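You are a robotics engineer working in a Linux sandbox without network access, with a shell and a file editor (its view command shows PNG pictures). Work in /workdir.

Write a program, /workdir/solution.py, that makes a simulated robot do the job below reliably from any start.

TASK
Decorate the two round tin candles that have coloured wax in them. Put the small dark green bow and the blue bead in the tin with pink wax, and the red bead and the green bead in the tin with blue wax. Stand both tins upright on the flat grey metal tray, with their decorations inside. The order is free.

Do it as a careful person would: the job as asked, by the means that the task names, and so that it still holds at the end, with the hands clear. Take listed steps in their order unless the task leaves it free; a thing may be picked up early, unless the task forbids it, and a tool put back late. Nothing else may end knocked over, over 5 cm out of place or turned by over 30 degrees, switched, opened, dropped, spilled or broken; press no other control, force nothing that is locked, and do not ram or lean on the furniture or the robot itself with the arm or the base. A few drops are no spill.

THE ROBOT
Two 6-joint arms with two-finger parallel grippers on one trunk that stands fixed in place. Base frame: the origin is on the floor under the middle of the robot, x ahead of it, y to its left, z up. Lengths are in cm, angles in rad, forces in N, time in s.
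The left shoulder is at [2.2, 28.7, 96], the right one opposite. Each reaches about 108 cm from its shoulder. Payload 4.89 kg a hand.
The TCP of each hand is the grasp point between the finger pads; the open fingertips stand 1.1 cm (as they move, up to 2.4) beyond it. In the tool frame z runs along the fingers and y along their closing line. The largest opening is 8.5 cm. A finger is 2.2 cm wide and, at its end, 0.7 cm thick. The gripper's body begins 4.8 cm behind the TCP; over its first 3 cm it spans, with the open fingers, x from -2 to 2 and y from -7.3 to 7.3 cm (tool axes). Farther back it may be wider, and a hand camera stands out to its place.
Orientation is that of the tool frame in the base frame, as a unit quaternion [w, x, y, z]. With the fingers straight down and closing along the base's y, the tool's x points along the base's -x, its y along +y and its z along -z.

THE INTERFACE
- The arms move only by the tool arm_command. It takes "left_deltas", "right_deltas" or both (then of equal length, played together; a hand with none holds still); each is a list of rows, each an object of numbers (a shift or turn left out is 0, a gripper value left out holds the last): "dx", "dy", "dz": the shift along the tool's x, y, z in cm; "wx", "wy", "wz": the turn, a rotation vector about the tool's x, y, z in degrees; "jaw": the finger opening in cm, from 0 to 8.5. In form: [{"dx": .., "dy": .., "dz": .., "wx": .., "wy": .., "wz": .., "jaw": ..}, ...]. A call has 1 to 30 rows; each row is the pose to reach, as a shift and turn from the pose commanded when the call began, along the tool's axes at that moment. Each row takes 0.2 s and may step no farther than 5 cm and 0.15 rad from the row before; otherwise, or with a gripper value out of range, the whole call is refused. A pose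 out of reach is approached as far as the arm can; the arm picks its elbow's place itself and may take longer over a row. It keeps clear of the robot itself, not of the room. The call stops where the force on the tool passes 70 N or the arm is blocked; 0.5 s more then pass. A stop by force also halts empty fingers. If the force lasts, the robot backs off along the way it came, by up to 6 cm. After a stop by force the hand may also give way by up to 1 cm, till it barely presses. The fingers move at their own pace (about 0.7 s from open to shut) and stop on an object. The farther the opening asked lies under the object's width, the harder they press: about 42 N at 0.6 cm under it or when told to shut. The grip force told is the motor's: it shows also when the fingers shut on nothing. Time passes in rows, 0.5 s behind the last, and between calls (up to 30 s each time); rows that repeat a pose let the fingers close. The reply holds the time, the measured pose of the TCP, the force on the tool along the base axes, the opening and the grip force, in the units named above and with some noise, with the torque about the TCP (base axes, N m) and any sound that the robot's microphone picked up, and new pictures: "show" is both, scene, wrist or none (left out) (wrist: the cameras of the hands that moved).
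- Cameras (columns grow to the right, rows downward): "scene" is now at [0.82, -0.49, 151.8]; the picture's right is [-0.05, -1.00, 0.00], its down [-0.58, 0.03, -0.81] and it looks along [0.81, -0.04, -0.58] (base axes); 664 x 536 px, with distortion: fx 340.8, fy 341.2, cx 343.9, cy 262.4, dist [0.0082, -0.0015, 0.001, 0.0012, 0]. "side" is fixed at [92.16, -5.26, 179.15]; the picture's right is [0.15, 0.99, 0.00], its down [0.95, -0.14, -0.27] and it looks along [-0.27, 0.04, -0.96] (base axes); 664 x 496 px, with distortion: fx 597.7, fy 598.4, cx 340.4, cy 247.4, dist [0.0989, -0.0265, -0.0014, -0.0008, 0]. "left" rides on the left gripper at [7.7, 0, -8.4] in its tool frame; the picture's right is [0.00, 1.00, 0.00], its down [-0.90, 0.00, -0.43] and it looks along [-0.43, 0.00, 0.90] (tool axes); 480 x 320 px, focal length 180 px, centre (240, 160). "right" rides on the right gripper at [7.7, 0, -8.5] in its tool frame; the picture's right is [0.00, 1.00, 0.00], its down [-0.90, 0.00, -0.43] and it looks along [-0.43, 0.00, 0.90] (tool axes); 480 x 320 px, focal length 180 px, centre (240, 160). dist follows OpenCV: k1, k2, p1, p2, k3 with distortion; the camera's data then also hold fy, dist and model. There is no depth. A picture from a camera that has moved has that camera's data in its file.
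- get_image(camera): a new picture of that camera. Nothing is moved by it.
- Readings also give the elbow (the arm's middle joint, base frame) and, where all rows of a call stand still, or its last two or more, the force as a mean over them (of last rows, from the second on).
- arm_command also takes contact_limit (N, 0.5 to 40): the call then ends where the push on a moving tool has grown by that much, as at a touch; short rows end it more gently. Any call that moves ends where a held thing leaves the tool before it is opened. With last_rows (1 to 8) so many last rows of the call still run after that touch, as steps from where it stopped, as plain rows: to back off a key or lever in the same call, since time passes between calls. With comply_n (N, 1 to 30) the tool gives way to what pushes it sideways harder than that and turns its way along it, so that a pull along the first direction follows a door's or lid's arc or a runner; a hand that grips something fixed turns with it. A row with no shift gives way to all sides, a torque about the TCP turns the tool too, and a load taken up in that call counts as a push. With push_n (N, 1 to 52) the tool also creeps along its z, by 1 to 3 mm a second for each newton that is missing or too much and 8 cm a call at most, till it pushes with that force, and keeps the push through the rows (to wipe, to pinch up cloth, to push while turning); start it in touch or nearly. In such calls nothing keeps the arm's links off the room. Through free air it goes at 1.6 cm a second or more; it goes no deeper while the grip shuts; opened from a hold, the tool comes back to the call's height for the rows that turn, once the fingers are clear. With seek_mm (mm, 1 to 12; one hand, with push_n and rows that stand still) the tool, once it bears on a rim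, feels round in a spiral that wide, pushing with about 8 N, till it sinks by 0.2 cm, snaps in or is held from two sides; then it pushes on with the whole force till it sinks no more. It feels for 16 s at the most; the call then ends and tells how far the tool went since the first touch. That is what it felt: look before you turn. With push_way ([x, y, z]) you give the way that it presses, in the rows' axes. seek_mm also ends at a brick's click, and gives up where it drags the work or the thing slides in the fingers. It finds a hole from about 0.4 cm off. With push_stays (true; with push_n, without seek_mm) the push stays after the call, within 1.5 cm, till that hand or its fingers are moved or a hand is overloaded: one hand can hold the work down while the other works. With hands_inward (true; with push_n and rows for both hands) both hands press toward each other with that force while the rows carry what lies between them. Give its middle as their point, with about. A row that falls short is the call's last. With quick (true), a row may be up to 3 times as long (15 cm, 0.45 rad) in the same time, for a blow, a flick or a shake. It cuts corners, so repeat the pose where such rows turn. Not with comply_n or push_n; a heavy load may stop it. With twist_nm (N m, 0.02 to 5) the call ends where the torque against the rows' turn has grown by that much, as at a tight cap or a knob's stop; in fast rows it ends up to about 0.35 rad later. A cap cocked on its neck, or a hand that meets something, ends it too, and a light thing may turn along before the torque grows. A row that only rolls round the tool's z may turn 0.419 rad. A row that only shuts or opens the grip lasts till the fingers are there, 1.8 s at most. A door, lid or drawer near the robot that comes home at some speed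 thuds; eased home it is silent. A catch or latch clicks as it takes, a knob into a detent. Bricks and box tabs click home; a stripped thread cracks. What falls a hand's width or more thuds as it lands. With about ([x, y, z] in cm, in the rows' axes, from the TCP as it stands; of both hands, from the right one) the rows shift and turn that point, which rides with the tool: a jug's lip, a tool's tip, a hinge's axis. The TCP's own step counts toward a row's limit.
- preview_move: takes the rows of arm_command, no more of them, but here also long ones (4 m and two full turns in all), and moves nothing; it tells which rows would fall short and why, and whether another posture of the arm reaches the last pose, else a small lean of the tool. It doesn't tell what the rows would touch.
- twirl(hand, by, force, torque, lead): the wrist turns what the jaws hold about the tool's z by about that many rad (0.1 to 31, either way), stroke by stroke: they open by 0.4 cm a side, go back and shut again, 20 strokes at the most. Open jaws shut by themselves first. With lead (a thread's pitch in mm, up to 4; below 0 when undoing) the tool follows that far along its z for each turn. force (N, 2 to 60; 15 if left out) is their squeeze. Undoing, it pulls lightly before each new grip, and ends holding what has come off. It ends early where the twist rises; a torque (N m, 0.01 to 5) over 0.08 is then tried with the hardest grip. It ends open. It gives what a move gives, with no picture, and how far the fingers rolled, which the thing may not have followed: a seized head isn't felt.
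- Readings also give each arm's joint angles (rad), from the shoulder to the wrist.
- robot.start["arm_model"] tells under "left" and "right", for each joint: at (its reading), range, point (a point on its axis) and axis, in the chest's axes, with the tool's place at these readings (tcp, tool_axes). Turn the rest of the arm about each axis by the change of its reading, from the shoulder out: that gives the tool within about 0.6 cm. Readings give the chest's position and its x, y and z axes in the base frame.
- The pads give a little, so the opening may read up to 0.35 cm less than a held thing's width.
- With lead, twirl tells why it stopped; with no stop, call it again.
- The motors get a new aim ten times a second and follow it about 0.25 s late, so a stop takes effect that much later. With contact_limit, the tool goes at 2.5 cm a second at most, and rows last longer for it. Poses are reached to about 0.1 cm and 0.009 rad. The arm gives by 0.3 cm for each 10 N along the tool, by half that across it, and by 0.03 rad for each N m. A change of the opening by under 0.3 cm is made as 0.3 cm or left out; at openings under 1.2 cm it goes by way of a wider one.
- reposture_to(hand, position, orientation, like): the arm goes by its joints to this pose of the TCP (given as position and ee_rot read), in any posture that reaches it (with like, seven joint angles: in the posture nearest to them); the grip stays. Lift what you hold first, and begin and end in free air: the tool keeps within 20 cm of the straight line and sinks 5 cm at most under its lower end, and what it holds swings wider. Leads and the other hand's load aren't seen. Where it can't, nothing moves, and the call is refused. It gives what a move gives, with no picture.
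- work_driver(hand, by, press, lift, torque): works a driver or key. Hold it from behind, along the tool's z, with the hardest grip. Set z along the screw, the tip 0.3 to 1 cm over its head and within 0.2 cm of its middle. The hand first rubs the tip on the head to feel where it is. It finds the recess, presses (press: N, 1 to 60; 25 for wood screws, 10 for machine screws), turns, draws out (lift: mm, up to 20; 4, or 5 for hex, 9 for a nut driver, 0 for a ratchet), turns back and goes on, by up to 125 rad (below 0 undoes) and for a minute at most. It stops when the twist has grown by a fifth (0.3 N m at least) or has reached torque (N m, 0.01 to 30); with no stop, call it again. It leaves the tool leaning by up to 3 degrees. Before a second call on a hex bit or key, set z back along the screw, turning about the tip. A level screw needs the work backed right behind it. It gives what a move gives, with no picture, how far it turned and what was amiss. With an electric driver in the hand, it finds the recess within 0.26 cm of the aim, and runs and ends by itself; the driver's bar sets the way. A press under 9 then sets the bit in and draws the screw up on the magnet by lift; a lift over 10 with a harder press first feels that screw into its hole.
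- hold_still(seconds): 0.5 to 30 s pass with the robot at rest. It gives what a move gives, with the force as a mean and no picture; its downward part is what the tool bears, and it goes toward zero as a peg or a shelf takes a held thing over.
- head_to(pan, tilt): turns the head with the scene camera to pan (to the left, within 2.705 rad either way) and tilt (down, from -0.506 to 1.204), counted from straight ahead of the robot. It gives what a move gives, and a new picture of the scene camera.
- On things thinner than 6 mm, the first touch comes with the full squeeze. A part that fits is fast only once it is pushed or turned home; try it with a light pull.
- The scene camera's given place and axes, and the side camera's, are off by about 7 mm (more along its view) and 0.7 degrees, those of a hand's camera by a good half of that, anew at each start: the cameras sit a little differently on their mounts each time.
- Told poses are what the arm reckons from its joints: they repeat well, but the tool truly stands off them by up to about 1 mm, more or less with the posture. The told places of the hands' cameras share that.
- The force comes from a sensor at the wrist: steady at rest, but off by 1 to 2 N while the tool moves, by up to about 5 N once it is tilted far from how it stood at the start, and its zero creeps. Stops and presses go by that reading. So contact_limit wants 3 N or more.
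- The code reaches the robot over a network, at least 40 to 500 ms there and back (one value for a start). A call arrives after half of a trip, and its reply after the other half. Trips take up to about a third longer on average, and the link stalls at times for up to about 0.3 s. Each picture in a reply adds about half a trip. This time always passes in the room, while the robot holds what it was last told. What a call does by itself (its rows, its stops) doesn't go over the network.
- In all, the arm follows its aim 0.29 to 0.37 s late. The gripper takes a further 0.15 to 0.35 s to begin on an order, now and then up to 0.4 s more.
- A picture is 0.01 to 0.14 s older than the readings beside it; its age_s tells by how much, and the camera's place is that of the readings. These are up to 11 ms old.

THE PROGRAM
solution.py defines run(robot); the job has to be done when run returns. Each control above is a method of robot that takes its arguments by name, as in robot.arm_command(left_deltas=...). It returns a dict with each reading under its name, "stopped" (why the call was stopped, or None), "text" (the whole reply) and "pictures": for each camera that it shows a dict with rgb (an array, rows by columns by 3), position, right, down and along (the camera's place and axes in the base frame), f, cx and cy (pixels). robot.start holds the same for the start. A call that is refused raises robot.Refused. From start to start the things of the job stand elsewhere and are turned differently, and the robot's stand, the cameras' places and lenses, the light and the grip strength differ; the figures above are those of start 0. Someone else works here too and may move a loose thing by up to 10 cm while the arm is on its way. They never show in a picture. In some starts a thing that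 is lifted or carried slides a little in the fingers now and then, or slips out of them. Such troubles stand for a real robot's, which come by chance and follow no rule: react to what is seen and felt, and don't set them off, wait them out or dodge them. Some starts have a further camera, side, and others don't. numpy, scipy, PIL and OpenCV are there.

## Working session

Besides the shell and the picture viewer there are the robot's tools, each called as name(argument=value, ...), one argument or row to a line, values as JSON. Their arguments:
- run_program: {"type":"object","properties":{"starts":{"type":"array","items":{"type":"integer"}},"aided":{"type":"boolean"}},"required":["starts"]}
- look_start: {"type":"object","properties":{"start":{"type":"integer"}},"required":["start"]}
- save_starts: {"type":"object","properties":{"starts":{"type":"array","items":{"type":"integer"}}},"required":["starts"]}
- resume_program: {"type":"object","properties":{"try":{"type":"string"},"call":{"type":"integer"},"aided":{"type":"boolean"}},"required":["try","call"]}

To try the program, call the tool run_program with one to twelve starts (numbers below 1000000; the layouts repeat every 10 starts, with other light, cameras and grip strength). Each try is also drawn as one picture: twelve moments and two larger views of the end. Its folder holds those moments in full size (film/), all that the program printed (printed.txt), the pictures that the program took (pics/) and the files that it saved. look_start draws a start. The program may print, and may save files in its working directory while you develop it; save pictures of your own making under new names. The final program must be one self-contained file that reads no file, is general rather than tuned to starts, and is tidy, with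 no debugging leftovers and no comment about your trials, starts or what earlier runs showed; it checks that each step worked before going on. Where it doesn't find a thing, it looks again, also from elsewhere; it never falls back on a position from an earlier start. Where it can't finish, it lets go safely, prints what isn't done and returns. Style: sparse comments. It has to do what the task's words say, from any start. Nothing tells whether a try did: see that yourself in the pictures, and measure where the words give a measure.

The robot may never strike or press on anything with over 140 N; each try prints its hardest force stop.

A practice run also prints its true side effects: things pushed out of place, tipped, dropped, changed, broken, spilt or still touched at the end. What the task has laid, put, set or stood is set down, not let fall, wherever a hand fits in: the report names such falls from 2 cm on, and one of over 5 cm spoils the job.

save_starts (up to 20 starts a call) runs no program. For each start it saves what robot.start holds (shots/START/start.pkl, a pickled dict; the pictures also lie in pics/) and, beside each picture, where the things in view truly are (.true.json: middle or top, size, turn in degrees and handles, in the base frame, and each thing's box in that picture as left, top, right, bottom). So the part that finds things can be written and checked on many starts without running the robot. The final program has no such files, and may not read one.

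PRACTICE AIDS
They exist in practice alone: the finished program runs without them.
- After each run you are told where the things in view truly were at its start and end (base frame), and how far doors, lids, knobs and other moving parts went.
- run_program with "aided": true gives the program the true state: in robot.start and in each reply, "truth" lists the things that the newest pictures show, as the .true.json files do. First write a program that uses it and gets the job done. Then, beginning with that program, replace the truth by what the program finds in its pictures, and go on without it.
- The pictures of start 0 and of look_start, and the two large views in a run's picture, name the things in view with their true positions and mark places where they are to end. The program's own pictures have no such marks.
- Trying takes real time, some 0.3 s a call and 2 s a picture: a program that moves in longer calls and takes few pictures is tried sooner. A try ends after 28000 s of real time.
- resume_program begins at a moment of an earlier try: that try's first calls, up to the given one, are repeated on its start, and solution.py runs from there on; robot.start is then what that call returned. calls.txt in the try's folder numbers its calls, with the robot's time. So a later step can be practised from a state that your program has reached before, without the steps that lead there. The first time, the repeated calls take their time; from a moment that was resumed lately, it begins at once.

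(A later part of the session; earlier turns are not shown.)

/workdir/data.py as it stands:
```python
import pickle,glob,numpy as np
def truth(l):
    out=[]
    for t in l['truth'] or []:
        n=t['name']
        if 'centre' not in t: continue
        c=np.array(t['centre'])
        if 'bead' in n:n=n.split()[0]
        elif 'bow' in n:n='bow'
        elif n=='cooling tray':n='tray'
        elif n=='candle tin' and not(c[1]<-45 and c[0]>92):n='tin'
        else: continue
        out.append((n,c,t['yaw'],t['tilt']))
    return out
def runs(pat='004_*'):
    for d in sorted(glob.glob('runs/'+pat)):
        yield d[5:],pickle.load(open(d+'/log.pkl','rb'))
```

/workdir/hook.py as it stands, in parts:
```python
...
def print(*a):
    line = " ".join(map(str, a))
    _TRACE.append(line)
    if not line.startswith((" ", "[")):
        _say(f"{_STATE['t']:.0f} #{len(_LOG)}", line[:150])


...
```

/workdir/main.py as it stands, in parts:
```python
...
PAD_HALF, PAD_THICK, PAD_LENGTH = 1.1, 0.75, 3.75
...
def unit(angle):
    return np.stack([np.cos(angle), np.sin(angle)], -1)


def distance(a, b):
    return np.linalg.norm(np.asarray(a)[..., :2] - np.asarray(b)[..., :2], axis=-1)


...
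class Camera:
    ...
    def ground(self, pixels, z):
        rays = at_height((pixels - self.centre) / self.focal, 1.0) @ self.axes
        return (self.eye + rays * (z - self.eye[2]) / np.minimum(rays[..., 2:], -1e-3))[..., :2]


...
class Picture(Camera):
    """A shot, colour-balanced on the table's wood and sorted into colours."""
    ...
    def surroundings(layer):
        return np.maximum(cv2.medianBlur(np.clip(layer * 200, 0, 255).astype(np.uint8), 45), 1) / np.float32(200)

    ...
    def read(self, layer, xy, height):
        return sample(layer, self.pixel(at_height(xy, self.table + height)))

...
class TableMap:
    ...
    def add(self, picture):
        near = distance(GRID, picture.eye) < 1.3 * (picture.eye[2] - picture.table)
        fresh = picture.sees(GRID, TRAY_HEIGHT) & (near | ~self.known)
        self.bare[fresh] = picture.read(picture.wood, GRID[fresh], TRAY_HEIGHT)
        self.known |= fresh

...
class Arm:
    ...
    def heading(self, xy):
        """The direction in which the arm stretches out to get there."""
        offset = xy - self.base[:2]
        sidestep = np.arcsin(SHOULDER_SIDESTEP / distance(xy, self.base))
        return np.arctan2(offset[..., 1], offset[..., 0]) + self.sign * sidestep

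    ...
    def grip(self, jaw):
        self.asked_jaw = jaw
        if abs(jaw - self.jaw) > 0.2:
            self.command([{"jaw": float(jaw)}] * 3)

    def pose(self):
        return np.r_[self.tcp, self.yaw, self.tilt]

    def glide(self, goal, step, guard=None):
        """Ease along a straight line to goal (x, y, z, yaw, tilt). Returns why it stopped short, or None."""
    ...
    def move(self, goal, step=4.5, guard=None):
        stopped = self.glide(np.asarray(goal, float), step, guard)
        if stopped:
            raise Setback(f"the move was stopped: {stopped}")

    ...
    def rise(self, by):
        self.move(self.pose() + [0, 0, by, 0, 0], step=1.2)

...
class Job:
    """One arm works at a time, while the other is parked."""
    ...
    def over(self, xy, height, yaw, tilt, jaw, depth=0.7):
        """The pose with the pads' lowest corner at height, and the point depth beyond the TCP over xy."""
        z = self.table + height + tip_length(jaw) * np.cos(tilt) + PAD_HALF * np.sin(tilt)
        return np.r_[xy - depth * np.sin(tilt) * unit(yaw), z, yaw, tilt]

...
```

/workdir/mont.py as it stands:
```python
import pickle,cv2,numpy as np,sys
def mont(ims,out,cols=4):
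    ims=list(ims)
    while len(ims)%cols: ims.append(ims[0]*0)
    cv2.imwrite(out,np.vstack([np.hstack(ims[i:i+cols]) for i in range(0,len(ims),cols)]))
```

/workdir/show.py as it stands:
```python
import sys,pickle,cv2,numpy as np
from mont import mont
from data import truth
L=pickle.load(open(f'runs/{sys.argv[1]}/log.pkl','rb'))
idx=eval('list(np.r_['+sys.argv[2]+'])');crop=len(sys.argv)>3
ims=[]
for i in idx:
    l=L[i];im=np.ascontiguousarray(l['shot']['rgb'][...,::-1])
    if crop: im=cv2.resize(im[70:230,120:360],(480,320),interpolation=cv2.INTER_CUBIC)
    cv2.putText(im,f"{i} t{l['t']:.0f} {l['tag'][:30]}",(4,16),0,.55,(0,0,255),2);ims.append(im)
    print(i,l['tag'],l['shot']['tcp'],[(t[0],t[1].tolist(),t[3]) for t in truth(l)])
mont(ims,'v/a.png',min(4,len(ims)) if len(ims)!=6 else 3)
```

```bash
cd /workdir && python3 - <<'E'
import pickle,numpy as np
from data import truth
for s in range(200,210):
    L=pickle.load(open(f'runs/023_start{s}/log.pkl','rb'))
    tr=open(f'runs/023_start{s}/trace.txt').read().split('\n')
    for i,l in enumerate(L[:40]):
        if l['tag'].startswith('lower_into pink') and l['shot']['load']=='bow' and L[i+1]['shot']['load'] is None:
            b=lambda l:[(t[1].tolist(),t[2],t[3]) for t in truth(l) if t[0]=='bow']
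            tin=[t[1] for t in truth(l) if t[0]=='tin'][0]
            k=[n for n,x in enumerate(tr) if f'#{i}] ' in x and 'lower_into' in x]
            print(s,i,l['hand'],'jaw',l['shot']['jaw'],'tin',tin[:2],b(l),'->',b(L[i+1]),b(L[i+2]), tr[k[0]+1].split('F')[0].strip() if k else '')
E
```

```text
200 10 left jaw 2.07 tin [90.2  1.7] [([93.4, 0.7, 79.1], 94.0, 16)] -> [([91.4, 1.4, 75.6], 96.0, 0)] [([91.4, 1.4, 75.6], 96.0, 0)] 94.3 [91.13, 1.43, 80.33] jaw 2.57 2.6
201 10 left jaw 1.24 tin [77.6 -6.7] [([80.1, -8.1, 78.8], -25.0, 0)] -> [([78.2, -5.6, 75.6], -26.0, 0)] [([78.2, -5.6, 75.6], -26.0, 0)] 103.0 [78.14, -5.52, 80.07] jaw 1.74 1.76
202 10 left jaw 1.24 tin [79.2  2.2] [([81.9, 1.2, 78.8], 162.0, 6)] -> [([76.6, -8.1, 75.2], -117.0, 180)] [([76.6, -8.1, 75.2], -117.0, 180)] 95.1 [79.54, 3.39, 80.17] jaw 1.74 1.76
202 24 left jaw 2.0 tin [79.2  2.2] [([82.3, 1.1, 78.7], -110.0, 180)] -> [([80.5, 1.7, 75.6], -107.0, 180)] [([80.5, 1.7, 75.6], -107.0, 180)] 172.5 [80.29, 1.73, 80.05] jaw 2.5 2.48
203 10 left jaw 1.25 tin [86.4 -7.3] [([89.5, -8.3, 79.2], 157.0, 19)] -> [([87.1, -6.2, 75.6], 157.0, 0)] [([87.1, -6.2, 75.6], 157.0, 0)] 105.5 [86.51, -5.99, 80.33] jaw 1.75 1.71
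204 10 right jaw 1.24 tin [91.7 -3.9] [([94.9, -2.9, 79.1], 16.0, 18)] -> [([91.5, -2.8, 75.6], 16.0, 0)] [([91.5, -2.8, 75.6], 16.0, 0)] 86.4 [91.02, -2.83, 80.21] jaw 1.74 1.73
205 10 right jaw 1.22 tin [77.2  9.6] [([79.9, 10.9, 78.7], -153.0, 3)] -> [([76.6, 10.7, 75.6], -154.0, 0)] [([76.6, 10.7, 75.6], -154.0, 0)] 85.9 [76.62, 10.63, 80.12] jaw 1.72 1.73
206 10 right jaw 1.25 tin [90.6 -0.2] [([93.9, 0.9, 79.2], -162.0, 19)] -> [([102.1, 6.5, 75.2], 128.0, 180)] [([102.1, 6.5, 75.2], 128.0, 180)] 87.8 [89.65, 0.84, 80.27] jaw 1.75 1.75
208 10 right jaw 1.25 tin [69.3 -8.4] [([72.3, -7.5, 78.8], -163.0, 1)] -> [([68.2, -7.1, 76.4], -44.0, 120)] [([68.2, -7.1, 76.4], -44.0, 120)] 99.1 [68.9, -7.22, 80.16] jaw 1.75 1.72
209 10 right jaw 1.23 tin [ 87.8 -12.7] [([90.7, -11.9, 78.9], -169.0, 0)] -> [([87.7, -11.4, 75.6], -170.0, 0)] [([87.7, -11.4, 75.6], -170.0, 0)] 95.6 [87.47, -11.37, 80.19] jaw 1.73 1.73
```

```bash
cd /workdir && python3 - <<'E'
import pickle,numpy as np
from data import truth
for s in range(200,210):
    L=pickle.load(open(f'runs/023_start{s}/log.pkl','rb'))
    l=L[10];sh=l['shot']
    b=[t for t in truth(l) if t[0]=='bow']
    print(s,l['tag'],sh['jaw'],(sh['tool'].T@(b[0][1]-sh['tcp'])).round(2) if b else None, 'tilt',np.degrees(np.arcsin(-sh['tool'][2,0])).round(0), b[0][3])
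E
sed -n 5,32p runs/023_start207/trace.txt | cut -c1-150; sed -n 5,14p runs/023_start206/trace.txt | cut -c1-150;  sed -n 40,48p runs/023_start206/calls.txt; python3 show.py 023_start207 8:16 c | cut -c1-130
```

```text
200 lower_into pink tin 2.07 [-0.01 -0.02  2.27] tilt 17.0 16
201 lower_into pink tin 1.24 [-0.09 -0.09  2.26] tilt -0.0 0
202 lower_into pink tin 1.24 [ 0.05 -0.02  2.32] tilt -0.0 6
203 lower_into pink tin 1.25 [-0.09  0.03  2.21] tilt 19.0 19
204 lower_into pink tin 1.24 [0.01 0.01 2.25] tilt 18.0 18
205 lower_into pink tin 1.22 [0.02 0.01 2.29] tilt 3.0 3
206 lower_into pink tin 1.25 [-0.14  0.06  2.19] tilt 19.0 19
207 pick bow 8.51 [-0.38  0.55  6.93] tilt -0.0 0
208 lower_into pink tin 1.25 [-0.09  0.1   2.28] tilt -0.0 1
209 lower_into pink tin 1.23 [-0.18 -0.    2.21] tilt 1.0 0
[55 #8] right decorate bow
[55 #8] right put_in bow
[62 #8] left pick bow
      73.4 [68.94, 27.23, 82.52] jaw 3.5999999999999996 3.6 F [-0.8, 0.4, -0.2]  
      82.3 [68.84, 27.26, 77.23] jaw None 3.6 F [-0.8, -0.6, 0.6] stopped in row 10 (left hand): the force on the tool changed by as muc 
      86.4 [68.8, 27.23, 77.48] jaw 0.0 1.28 F [-0.1, -0.5, -0.1]  
[88 #10] left lower_into pink tin
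      90.9 [79.5, 9.89, 80.99] jaw None 0.0 F [-0.5, -0.5, 0.3] stopped in row 10 (left hand): the held thing left the tool; the comma 
Trying again: the bow slipped out of the fingers
[92 #10] left decorate bow
[92 #10] left put_in bow
[92 #10] left pick bow
      98.5 [79.51, 9.83, 82.51] jaw 3.5999999999999996 3.65 F [-0.8, 0.2, -0.7]  
Trying again: the bow has moved
[104 #12] left decorate bow
[104 #12] left put_in bow
[104 #12] left pick bow
Trying again: the bow is not where it was expected
[113 #14] left decorate bow
[113 #14] left put_in bow
[113 #14] left search bow
[113 #14] left tour 
[124 #18] left pick bow
      136.0 [80.14, 10.05, 82.51] jaw 3.5999999999999996 3.65 F [-0.6, 0.1, -0.4]  
Trying again: the bow has moved
[142 #20] left decorate bow
[142 #20] left put_in bow
[142 #20] left pick bow
[51 #8] right decorate bow
[51 #8] right put_in bow
[51 #8] right pick bow
      62.5 [75.42, -16.63, 82.59] jaw 3.5999999999999996 3.65 F [-0.3, -0.5, 0.4]  
      70.7 [75.48, -16.57, 77.27] jaw None 3.65 F [-0.1, 0.0, 0.3] stopped in row 11 (right hand): the force on the tool changed by as mu 
      74.3 [75.47, -16.53, 77.46] jaw 0.0 1.25 F [0.1, -0.1, -0.4]  
[76 #10] right lower_into pink tin
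      87.8 [89.65, 0.84, 80.27] jaw 1.75 1.75 F [-0.5, -0.9, 0.0]  
[89 #11] right decorate bow
[89 #11] right check_tin pink tin
40 82.2 s arm_command
41 82.3 s get_image
42 84.5 s arm_command
43 86.2 s arm_command
44 87.8 s arm_command
45 89.1 s arm_command
46 91.0 s arm_command
47 92.2 s arm_command
48 92.4 s get_image
8 pick bow [68.94 27.22 82.51] [('bow', [68.8, 27.2, 75.2], 0), ('tin', [84.2, -1.5, 76.3], 0), ('blue', [80.6, -15.3, 75.7], 0), 
9 pick bow [68.81 27.27 80.87] [('bow', [68.8, 27.2, 75.2], 0), ('tin', [84.2, -1.5, 76.3], 0), ('blue', [80.6, -15.3, 75.7], 0), 
10 pick bow [79.51  9.83 82.53] [('bow', [80.0, 10.3, 75.6], 0), ('tin', [84.2, -1.5, 76.3], 0), ('blue', [80.6, -15.3, 75.7], 0),
11 pick bow [80.   10.33 80.91] [('bow', [80.0, 10.3, 75.6], 0), ('tin', [84.2, -1.5, 76.3], 0), ('blue', [80.6, -15.3, 75.7], 0),
12 pick bow [82.25 12.35 82.57] [('bow', [80.0, 10.3, 75.6], 0), ('tin', [84.2, -1.5, 76.3], 0), ('blue', [80.6, -15.3, 75.7], 0),
13 pick bow [85.61 13.34 82.45] [('bow', [80.0, 10.3, 75.6], 0), ('tin', [84.2, -1.5, 76.3], 0), ('blue', [80.6, -15.3, 75.7], 0),
14 survey [65.99 33.02 93.44] [('bow', [80.0, 10.3, 75.6], 0), ('tin', [84.2, -1.5, 76.3], 0), ('blue', [80.6, -15.3, 75.7], 0), (
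15 survey [83.04 29.89 93.44] [('bow', [80.0, 10.3, 75.6], 0), ('tin', [84.2, -1.5, 76.3], 0), ('blue', [80.6, -15.3, 75.7], 0), (
```

View /workdir/v/a.png

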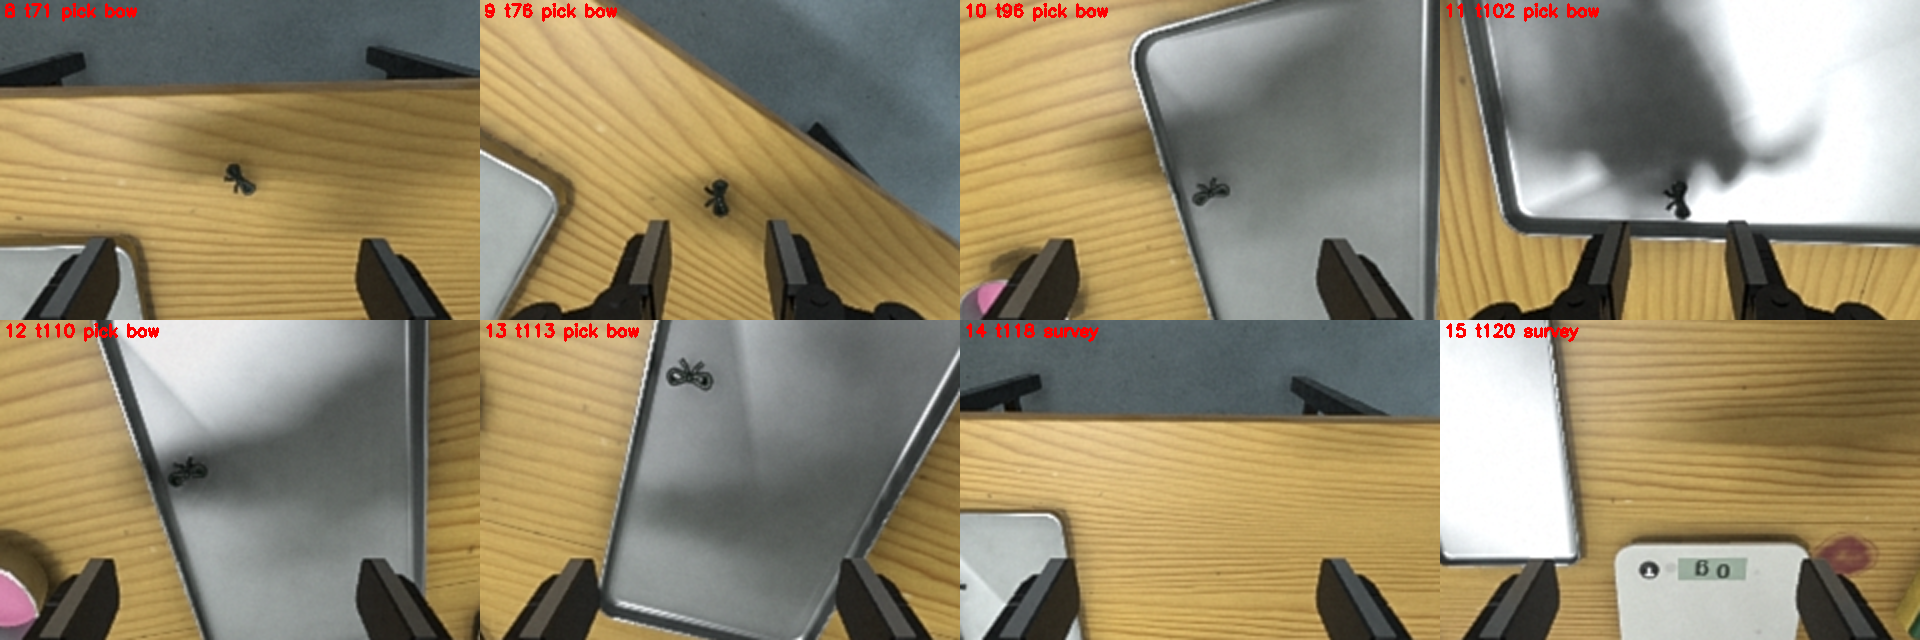

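```bash
cd /workdir && cat > rig.py <<'E'


def rig(robot, side):
    import os
    n = int(os.path.basename(os.getcwd())[:3])
    st = dict(robot.start)
    st.setdefault("arm_model", {"left": {"point": [[6, 42, 0]]}, "right": {"point": [[6, -42, 0]]}})
    st.setdefault("chest position", [0, 0, 96])
    for k in ("position", "ee_rot", "width"):
        for s in ("left", "right"):
            st.setdefault(f"{s}_{k}", st[f"{side}_{k}"])
    class R:
        start, Refused, arm_command, get_image = st, robot.Refused, robot.arm_command, robot.get_image
    j = Job(R); a = j.arm = j.arms[side == "right"]; j.table = 75.1
    def bow(r=None):
        r = r or robot.get_image(camera=side)
        return r.get("t"), [(t["centre"], t["yaw"], t["tilt"]) for t in r["truth"] if "bow" in t["name"]]
    def shift(x, y, z, **k):
        return a.glide(a.pose() + np.r_[x * unit(a.yaw) + y * unit(a.yaw + np.pi / 2), z, 0, 0], **dict(dict(step=1.0), **k))
    return n, j, a, bow, shift
E
cat > t2.py <<'E'


def run(robot):
    n, j, a, bow, shift = rig(robot, "right")
    print(bow())
    r = robot.arm_command(right_deltas=[{"dz": -0.1, "jaw": 1.75}], show="wrist")
    print(r["right_width"], bow(r))
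    for i in range(4):
        print(bow())
E
cat main.py rig.py t2.py > solution.py
```

```text
(no output)
```

resume_program(
  try="023_start206",
  call=43,
  aided=true,
)

```text
start 206: the program ran to its end; ended at 89 s after 6 calls; force stops 0; side effects: none; picture: runs/024_start206/film.png
truly, at the start (base frame, cm): green resin bow middle [75.6, -16.5, 75.2], turned 169.0 degrees; candle tin middle [90.6, -0.2, 76.3], turned -127.0 degrees; blue glass bead middle [69.1, -5.1, 75.7], turned -52.0 degrees; cooling tray middle [74.2, 20.6, 75.6], turned -70.0 degrees; red glass bead middle [75.8, -21.1, 75.7], turned 83.0 degrees; candle tin middle [96.2, -27.4, 76.3], turned 90.0 degrees; green glass bead middle [82.1, -13.3, 75.6], turned 98.0 degrees; cream glass bead middle [78.0, -25.0, 75.5], turned -90.0 degrees
truly, at the end (base frame, cm): green resin bow middle [95.5, 3.7, 75.2], turned 46.0 degrees; candle tin middle [90.6, -0.2, 76.3], turned -126.0 degrees; blue glass bead middle [69.1, -5.1, 75.7], turned -52.0 degrees; cooling tray middle [74.2, 20.6, 75.6], turned -70.0 degrees; red glass bead middle [75.8, -21.1, 75.7], turned 83.0 degrees; candle tin middle [96.2, -27.4, 76.3], turned 90.0 degrees; green glass bead middle [82.1, -13.3, 75.6], turned 98.0 degrees; glue gun plug middle [101.3, 3.3, 75.7], turned -70.0 degrees; glue gun cord middle [107.6, -7.7, 76.3]; power strip middle [110.4, -9.2, 76.5], turned -95.0 degrees; yellow socket button middle [108.1, -15.1, 78.1], slid to -0.0 (shut 0.0, open 0.3); glue gun middle [117.2, -2.9, 78.0], turned -104.0 degrees; kitchen scale tare button middle [93.9, 27.5, 76.9], slid to -0.0 (shut 0.0, open 0.2); blue socket button middle [107.6, -20.8, 78.1],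 slid to -0.0 (shut 0.0, open 0.3); cream glass bead middle [78.0, -25.0, 75.5], turned -90.0 degrees; hot plate plug middle [111.2, -23.0, 79.1], turned -95.0 degrees
truly, parts that move: kitchen scale tare button slides from 0 (shut) to 2 (open) mm: -0 at the start, -0 to -0 on the way, -0 at the end; blue socket button slides from 0 (shut) to 3 (open) mm: -0 at the start, -0 to -0 on the way, -0 at the end; hot plate dial turns from 0 (shut) to 243 (open) degrees: 0 at the start, 0 to 0 on the way, 0 at the end; yellow socket button slides from 0 (shut) to 3 (open) mm: -0 at the start, -0 to -0 on the way, -0 at the end
(None, [([90.2, 1.1, 78.1], -162.0, 12)])
1.75 (87.9, [([95.5, 3.7, 75.2], 46.0, 0)])
(None, [([95.5, 3.7, 75.2], 46.0, 0)])
(None, [([95.5, 3.7, 75.2], 46.0, 0)])
(None, [([95.5, 3.7, 75.2], 46.0, 0)])
(None, [([95.5, 3.7, 75.2], 46.0, 0)])
```

```bash
cd /workdir && python3 - <<'E'
import json,glob
seen=set()
for st in (0,6):
  for g in glob.glob(f'shots/{st}/**/*.true.json',recursive=True):
    for t in json.load(open(g))['things']:
        k=(st,t['name'],str(t.get('centre')))
        if ('tin' in t['name'] or 'candle' in t['name'] or 'wick' in t['name'] or 'wax' in t['name']) and k not in seen:
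            seen.add(k);print(k,t.get('size'))
E
cat > t2.py <<'E'


def run(robot):
    n, j, a, bow, shift = rig(robot, "right")
    rng = np.random.default_rng()
    shift(0, 0, 1.5)
    spot = np.array([72., -12.])
    out = []
    for i in range(30):
        tilt = rng.choice([0, 0.2])
        a.move(j.over(spot, 3.6, a.heading(spot), tilt, a.jaw, 2.0)); a.move(j.over(spot, 2.4, a.heading(spot), tilt, a.jaw, 2.0), step=.5)
        jaw = a.jaw
        a.grip(a.jaw + .5); a.grip(3.6)
        b = bow()[1]
        if not b:
            a.rise(8); b = bow()[1]
        (xy, yaw, t), = b
        out.append(f"{jaw:.1f}/{tilt}:{distance(xy, spot):.1f},{t}")
        yaw = (np.radians(yaw + rng.normal(0, 4)) + np.pi / 2) % np.pi - np.pi / 2
        xy = xy[:2] + rng.normal(0, .08, 2)
        a.move(j.over(xy, 3, yaw, 0, 1.2)); a.move(np.r_[xy, 77.48 + rng.uniform(-.04, .04), yaw, 0], step=1); a.grip(0); a.rise(2)
    print(" ".join(out))
E
cat main.py rig.py t2.py > solution.py
```

```text
(0, 'candle tin', '[90.2, 1.7, 76.3]') [5.8, 5.6, 2.6]
(0, 'candle tin', '[82.3, -33.3, 76.3]') [5.8, 5.6, 2.6]
(6, 'candle tin', '[90.6, -0.2, 76.3]') [5.8, 5.6, 2.6]
(6, 'candle tin', '[96.2, -27.4, 76.3]') [5.8, 5.6, 2.6]
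```

resume_program(
  try="023_start206",
  call=43,
  aided=true,
)

```text
start 206: the program ran to its end; ended at 497 s after 271 calls; force stops 0; side effects: bow is still touched; picture: runs/025_start206/film.png
truly, at the start (base frame, cm): green resin bow middle [75.6, -16.5, 75.2], turned 169.0 degrees; candle tin middle [90.6, -0.2, 76.3], turned -127.0 degrees; blue glass bead middle [69.1, -5.1, 75.7], turned -52.0 degrees; cooling tray middle [74.2, 20.6, 75.6], turned -70.0 degrees; red glass bead middle [75.8, -21.1, 75.7], turned 83.0 degrees; candle tin middle [96.2, -27.4, 76.3], turned 90.0 degrees; green glass bead middle [82.1, -13.3, 75.6], turned 98.0 degrees; cream glass bead middle [78.0, -25.0, 75.5], turned -90.0 degrees
truly, at the end (base frame, cm): green resin bow middle [71.9, -12.0, 77.3], turned -169.0 degrees; candle tin middle [90.6, -0.2, 76.3], turned -127.0 degrees; blue glass bead middle [69.1, -5.1, 75.7], turned -52.0 degrees; cooling tray middle [74.2, 20.6, 75.6], turned -70.0 degrees; red glass bead middle [75.8, -21.1, 75.7], turned 83.0 degrees; candle tin middle [96.2, -27.4, 76.3], turned 90.0 degrees; green glass bead middle [82.1, -13.3, 75.6], turned 98.0 degrees; cream glass bead middle [78.0, -25.0, 75.5], turned -90.0 degrees; glue gun plug middle [101.3, 3.3, 75.7], turned -70.0 degrees; glue gun cord middle [107.6, -7.7, 76.3]; blue socket button middle [107.6, -20.8, 78.1], slid to -0.0 (shut 0.0, open 0.3); power strip middle [110.4, -9.2, 76.5], turned -95.0 degrees
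truly, parts that move: yellow socket button slides from 0 (shut) to 3 (open) mm: -0 at the start, -0 to -0 on the way, -0 at the end; kitchen scale tare button slides from 0 (shut) to 2 (open) mm: -0 at the start, -0 to -0 on the way, -0 at the end; blue socket button slides from 0 (shut) to 3 (open) mm: -0 at the start, -0 to -0 on the way, -0 at the end; hot plate dial turns from 0 (shut) to 243 (open) degrees: 0 at the start, 0 to 0 on the way, 0 at the end
1.2/0.2:0.7,0 1.2/0.0:0.4,0 1.2/0.2:0.4,0 1.2/0.0:2.1,0 1.2/0.0:0.1,180 1.2/0.0:2.8,0 1.2/0.2:0.3,0 1.2/0.0:0.4,0 1.2/0.0:0.4,0 1.2/0.0:0.3,0 1.2/0.0:0.6,0 1.2/0.0:0.1,0 1.2/0.0:0.4,0 1.2/0.0:0.4,0 1.2/0.2:0.3,0 1.2/0.0:0.1,0 1.2/0.2:0.9,0 1.2/0.0:2.1,180 1.2/0.0:1.4,0 1.2/0.0:0.3,0 1.2/0.0:0.9,0 1.2/0.2:0.3,0 1.2/0.0:0.3,0 1.2/0.2:0.3,0 1.2/0.0:0.2,0 1.2/0.0:0.5,0 1.2/0.2:0.1,0 1.2/0.2:0.3,0 1.2/0.0:0.1,0 1.2/0.0:0.1,0
```

```bash
cd /workdir && cat > t3.py <<'E'


def run(robot):
    n, j, a, _, shift = rig(robot, "left")
    rng = np.random.default_rng()
    err = np.array([0.8, -0.12, -0.64])
    VIEW = [72, 32, 92, 0, 0]
    def state():
        a.move(VIEW)
        r = robot.get_image(camera="left"); T = r["truth"]
        tin = np.array([t for t in T if t["name"] == "candle tin" and t["centre"][1] > -10][0]["centre"][:2])
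        bow = [t for t in T if "bow" in t["name"]]
        if bow:
            return tin, bow[0]
        p = Picture(dict(r["pictures"]["left"], tcp=a.tcp, tool=a.tool, jaw=a.jaw, load=None), err, 75.0)
        g = p.rgb[..., 1] / p.surroundings(p.rgb[..., 1])
        v, u = np.mgrid[:320, :480]; xy = p.ground(np.stack([u, v], -1), 75.25)
        ok = p.unhidden & (distance(xy, tin + [-.3, -.3]) > 4.0) & (xy[..., 0] > 64) & (xy[..., 0] < 84) & (xy[..., 1] > 23) & (xy[..., 1] < 50)
        s = np.where(ok, cv2.GaussianBlur(g, (0, 0), 1.8), 9)
        k = np.unravel_index(s.argmin(), s.shape)
        if s[k] > .66:
            return tin, None
        pts = xy[(distance(xy, xy[k]) < 1.6) & (g < s[k] + .13)]
        w, vec = np.linalg.eigh(np.cov(pts.T))
        return tin, dict(centre=[*pts.mean(0).round(1), 75.2], yaw=np.degrees(np.arctan2(vec[1, 1], vec[0, 1])), tilt=round(float(s[k]), 2))
    def ov(xy, h, yaw, tilt, jaw, depth=0.7):
        p = j.over(np.array(xy, float), h, yaw, tilt, jaw, depth); p[2] += PAD_HALF * (abs(np.sin(tilt)) - np.sin(tilt)); return p
    HOME = np.array([70., 27.])
    def dump(tin):
        t = -0.9
        at = [rng.uniform(72, 79), rng.uniform(36, 43), 84.5]
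        a.grip(7.8); a.move(ov(tin, 4, 0, t, 5.6)); a.move(ov(tin, .9, 0, t, 5.6), step=1.5); a.grip(4.6)
        a.move(ov(tin, 4, 0, t, 5.6), step=2)
        a.move([*at, 0, 1.45]); a.move([*at, 0, 1.45]); a.move(ov(HOME, 4, 0, t, 5.6)); a.move(ov(HOME, .93, 0, t, 5.6), step=1)
        a.grip(7.8); a.move(ov(HOME, 4, 0, t, 5.6), step=2)
    def grab(bow, off=0.):
        yaw = (np.radians(bow["yaw"] + rng.normal(0, 3)) + np.pi / 2) % np.pi - np.pi / 2
        xy = np.array(bow["centre"][:2]) + off * unit(yaw)
        a.grip(3.6); a.move(ov(xy, 3.6, yaw, 0, 1.2)); a.move(np.r_[xy, 77.5 + rng.uniform(-.04, .04), yaw, 0], step=1); a.grip(0); a.rise(3.6)
    a.rise(2.5); a.move(ov((72, 37), 3.6, 0, 0, 1.2)); a.move(ov((72, 37), .2, 0, 0, 1.2), step=1); a.grip(7.8); a.rise(5)
    a.move(ov((84.2, -1.5), 4, -.36, 0, 5.6)); a.move(ov((84.2, -1.5), .3, -.36, 0, 5.6), step=1); a.grip(4.6); a.rise(4)
    a.move(ov(HOME, 4, 0, 0, 5.6)); a.move(ov(HOME, .33, 0, 0, 5.6), step=1); a.grip(7.8); a.rise(8)
    res = {}
    tin, bow = state()
    try:
      for variant in PLAN:
        for _ in range(2):
            if bow is None or distance(bow["centre"], tin) < 2.9:
                dump(tin); tin, bow = state()
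        if bow is None:
            print("lost"); break
        if distance(bow["centre"], tin) < 5.5:
            away = tin + (tin - bow["centre"][:2]) * .8
            a.grip(7.8); a.move(ov(tin, 4, 0, 0, 5.6)); a.move(ov(tin, .9, 0, 0, 5.6), step=1.5); a.grip(4.6); a.move(ov(away, .95, 0, 0, 5.6), step=1.5); a.grip(7.8); a.rise(8); tin, bow = state()
        grab(bow)
        if a.jaw < .3:
            print("missed", np.round(bow["centre"], 1), bow["tilt"]); a.grip(7.8); bow = None; continue
        jaw = a.jaw
        if abs(jaw - 1.24) > .2:
            a.move(ov((76, 38), 3.6, 0, 0, 1.2)); a.move(ov((76, 38), .4, 0, 0, 1.2), step=1); a.grip(jaw + .4); shift(0, 1.2, 0); a.rise(3); a.grip(7.8); tin, bow = state(); continue
        VARIANT(a, j, ov, tin + rng.normal(0, .06, 2), variant, rng)
        a.move([*a.tcp[:2], 83, 0, 0], step=2); a.grip(7.8)
        tin, bow = state()
        d = 0 if bow is None else round(float(distance(bow["centre"], tin)), 1)
        res.setdefault(variant, []).append(d)
    finally:
      for k, v in res.items():
        print(k, v)


def VARIANT(a, j, ov, tin, variant, rng):
    xy = tin + ([0, 1.25] if variant == "high" else [rng.uniform(-.3, .3), 0])
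    a.move(ov(xy, 3.6, 0, 0, a.jaw))
    if variant == "high":
        a.move(ov(xy, 2.7, 0, 0, a.jaw), step=.5); a.grip(a.jaw + .5); return
    a.move(ov(xy, 2.3, 0, 0, a.jaw), step=.6)
    a.glide(ov(xy, 1.3, 0, 0, a.jaw), step=.12, guard=3)
    a.rise(.08)
    a.grip(a.jaw + .35)


PLAN = ["high", "back"] * 20
E
cat main.py rig.py t3.py > solution.py
```

```text
(no output)
```

resume_program(
  try="012_start107",
  call=44,
  aided=true,
)

```text
start 107: the program ran to its end; ended at 1141 s after 577 calls; force stops 0; side effects: something was spilt; picture: runs/026_start107/film.png
truly, at the start (base frame, cm): green resin bow middle [68.8, 27.2, 75.2], turned 35.0 degrees; candle tin middle [84.2, -1.5, 76.3], turned -25.0 degrees; blue glass bead middle [80.6, -15.3, 75.7], turned -108.0 degrees; cooling tray middle [83.0, 15.0, 75.6], turned -90.0 degrees; red glass bead middle [75.7, -19.9, 75.7], turned -16.0 degrees; candle tin middle [87.5, -26.7, 76.3], turned 14.0 degrees; green glass bead middle [78.2, -28.1, 75.6], turned 57.0 degrees; cream glass bead middle [78.0, -25.0, 75.5], turned -90.0 degrees
truly, at the end (base frame, cm): candle tin middle [70.0, 27.0, 76.3], turned -3.0 degrees; blue glass bead middle [80.6, -15.3, 75.7], turned -108.0 degrees; cooling tray middle [83.0, 15.0, 75.6], turned -90.0 degrees; red glass bead middle [75.7, -19.9, 75.7], turned -16.0 degrees; candle tin middle [87.5, -26.7, 76.3], turned 14.0 degrees; green glass bead middle [78.2, -28.1, 75.6], turned 57.0 degrees; kitchen scale tare button middle [93.9, 27.5, 76.9], slid to -0.0 (shut 0.0, open 0.2); kitchen scale middle [102.5, 33.0, 75.9], turned -90.0 degrees; sponge middle [97.0, 55.5, 76.6]; glue gun plug middle [101.3, 3.3,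 75.7], turned -70.0 degrees
truly, parts that move: red socket button slides from 0 (shut) to 3 (open) mm: -0 at the start, -0 to -0 on the way, -0 at the end; orange socket button slides from 0 (shut) to 3 (open) mm: -0 at the start, -0 to -0 on the way, -0 at the end; green socket button slides from 0 (shut) to 3 (open) mm: -0 at the start, -0 to -0 on the way, -0 at the end; yellow socket button slides from 0 (shut) to 3 (open) mm: -0 at the start, -0 to -0 on the way, -0 at the end; kitchen scale tare button slides from 0 (shut) to 2 (open) mm: -0 at the start, -0 to -0 on the way, -0 at the end; blue socket button slides from 0 (shut) to 3 (open) mm: -0 at the start, -0 to -0 on the way, -0 at the end
lost
high [0, 0, 0, 0]
back [0, 0, 0, 0]
```

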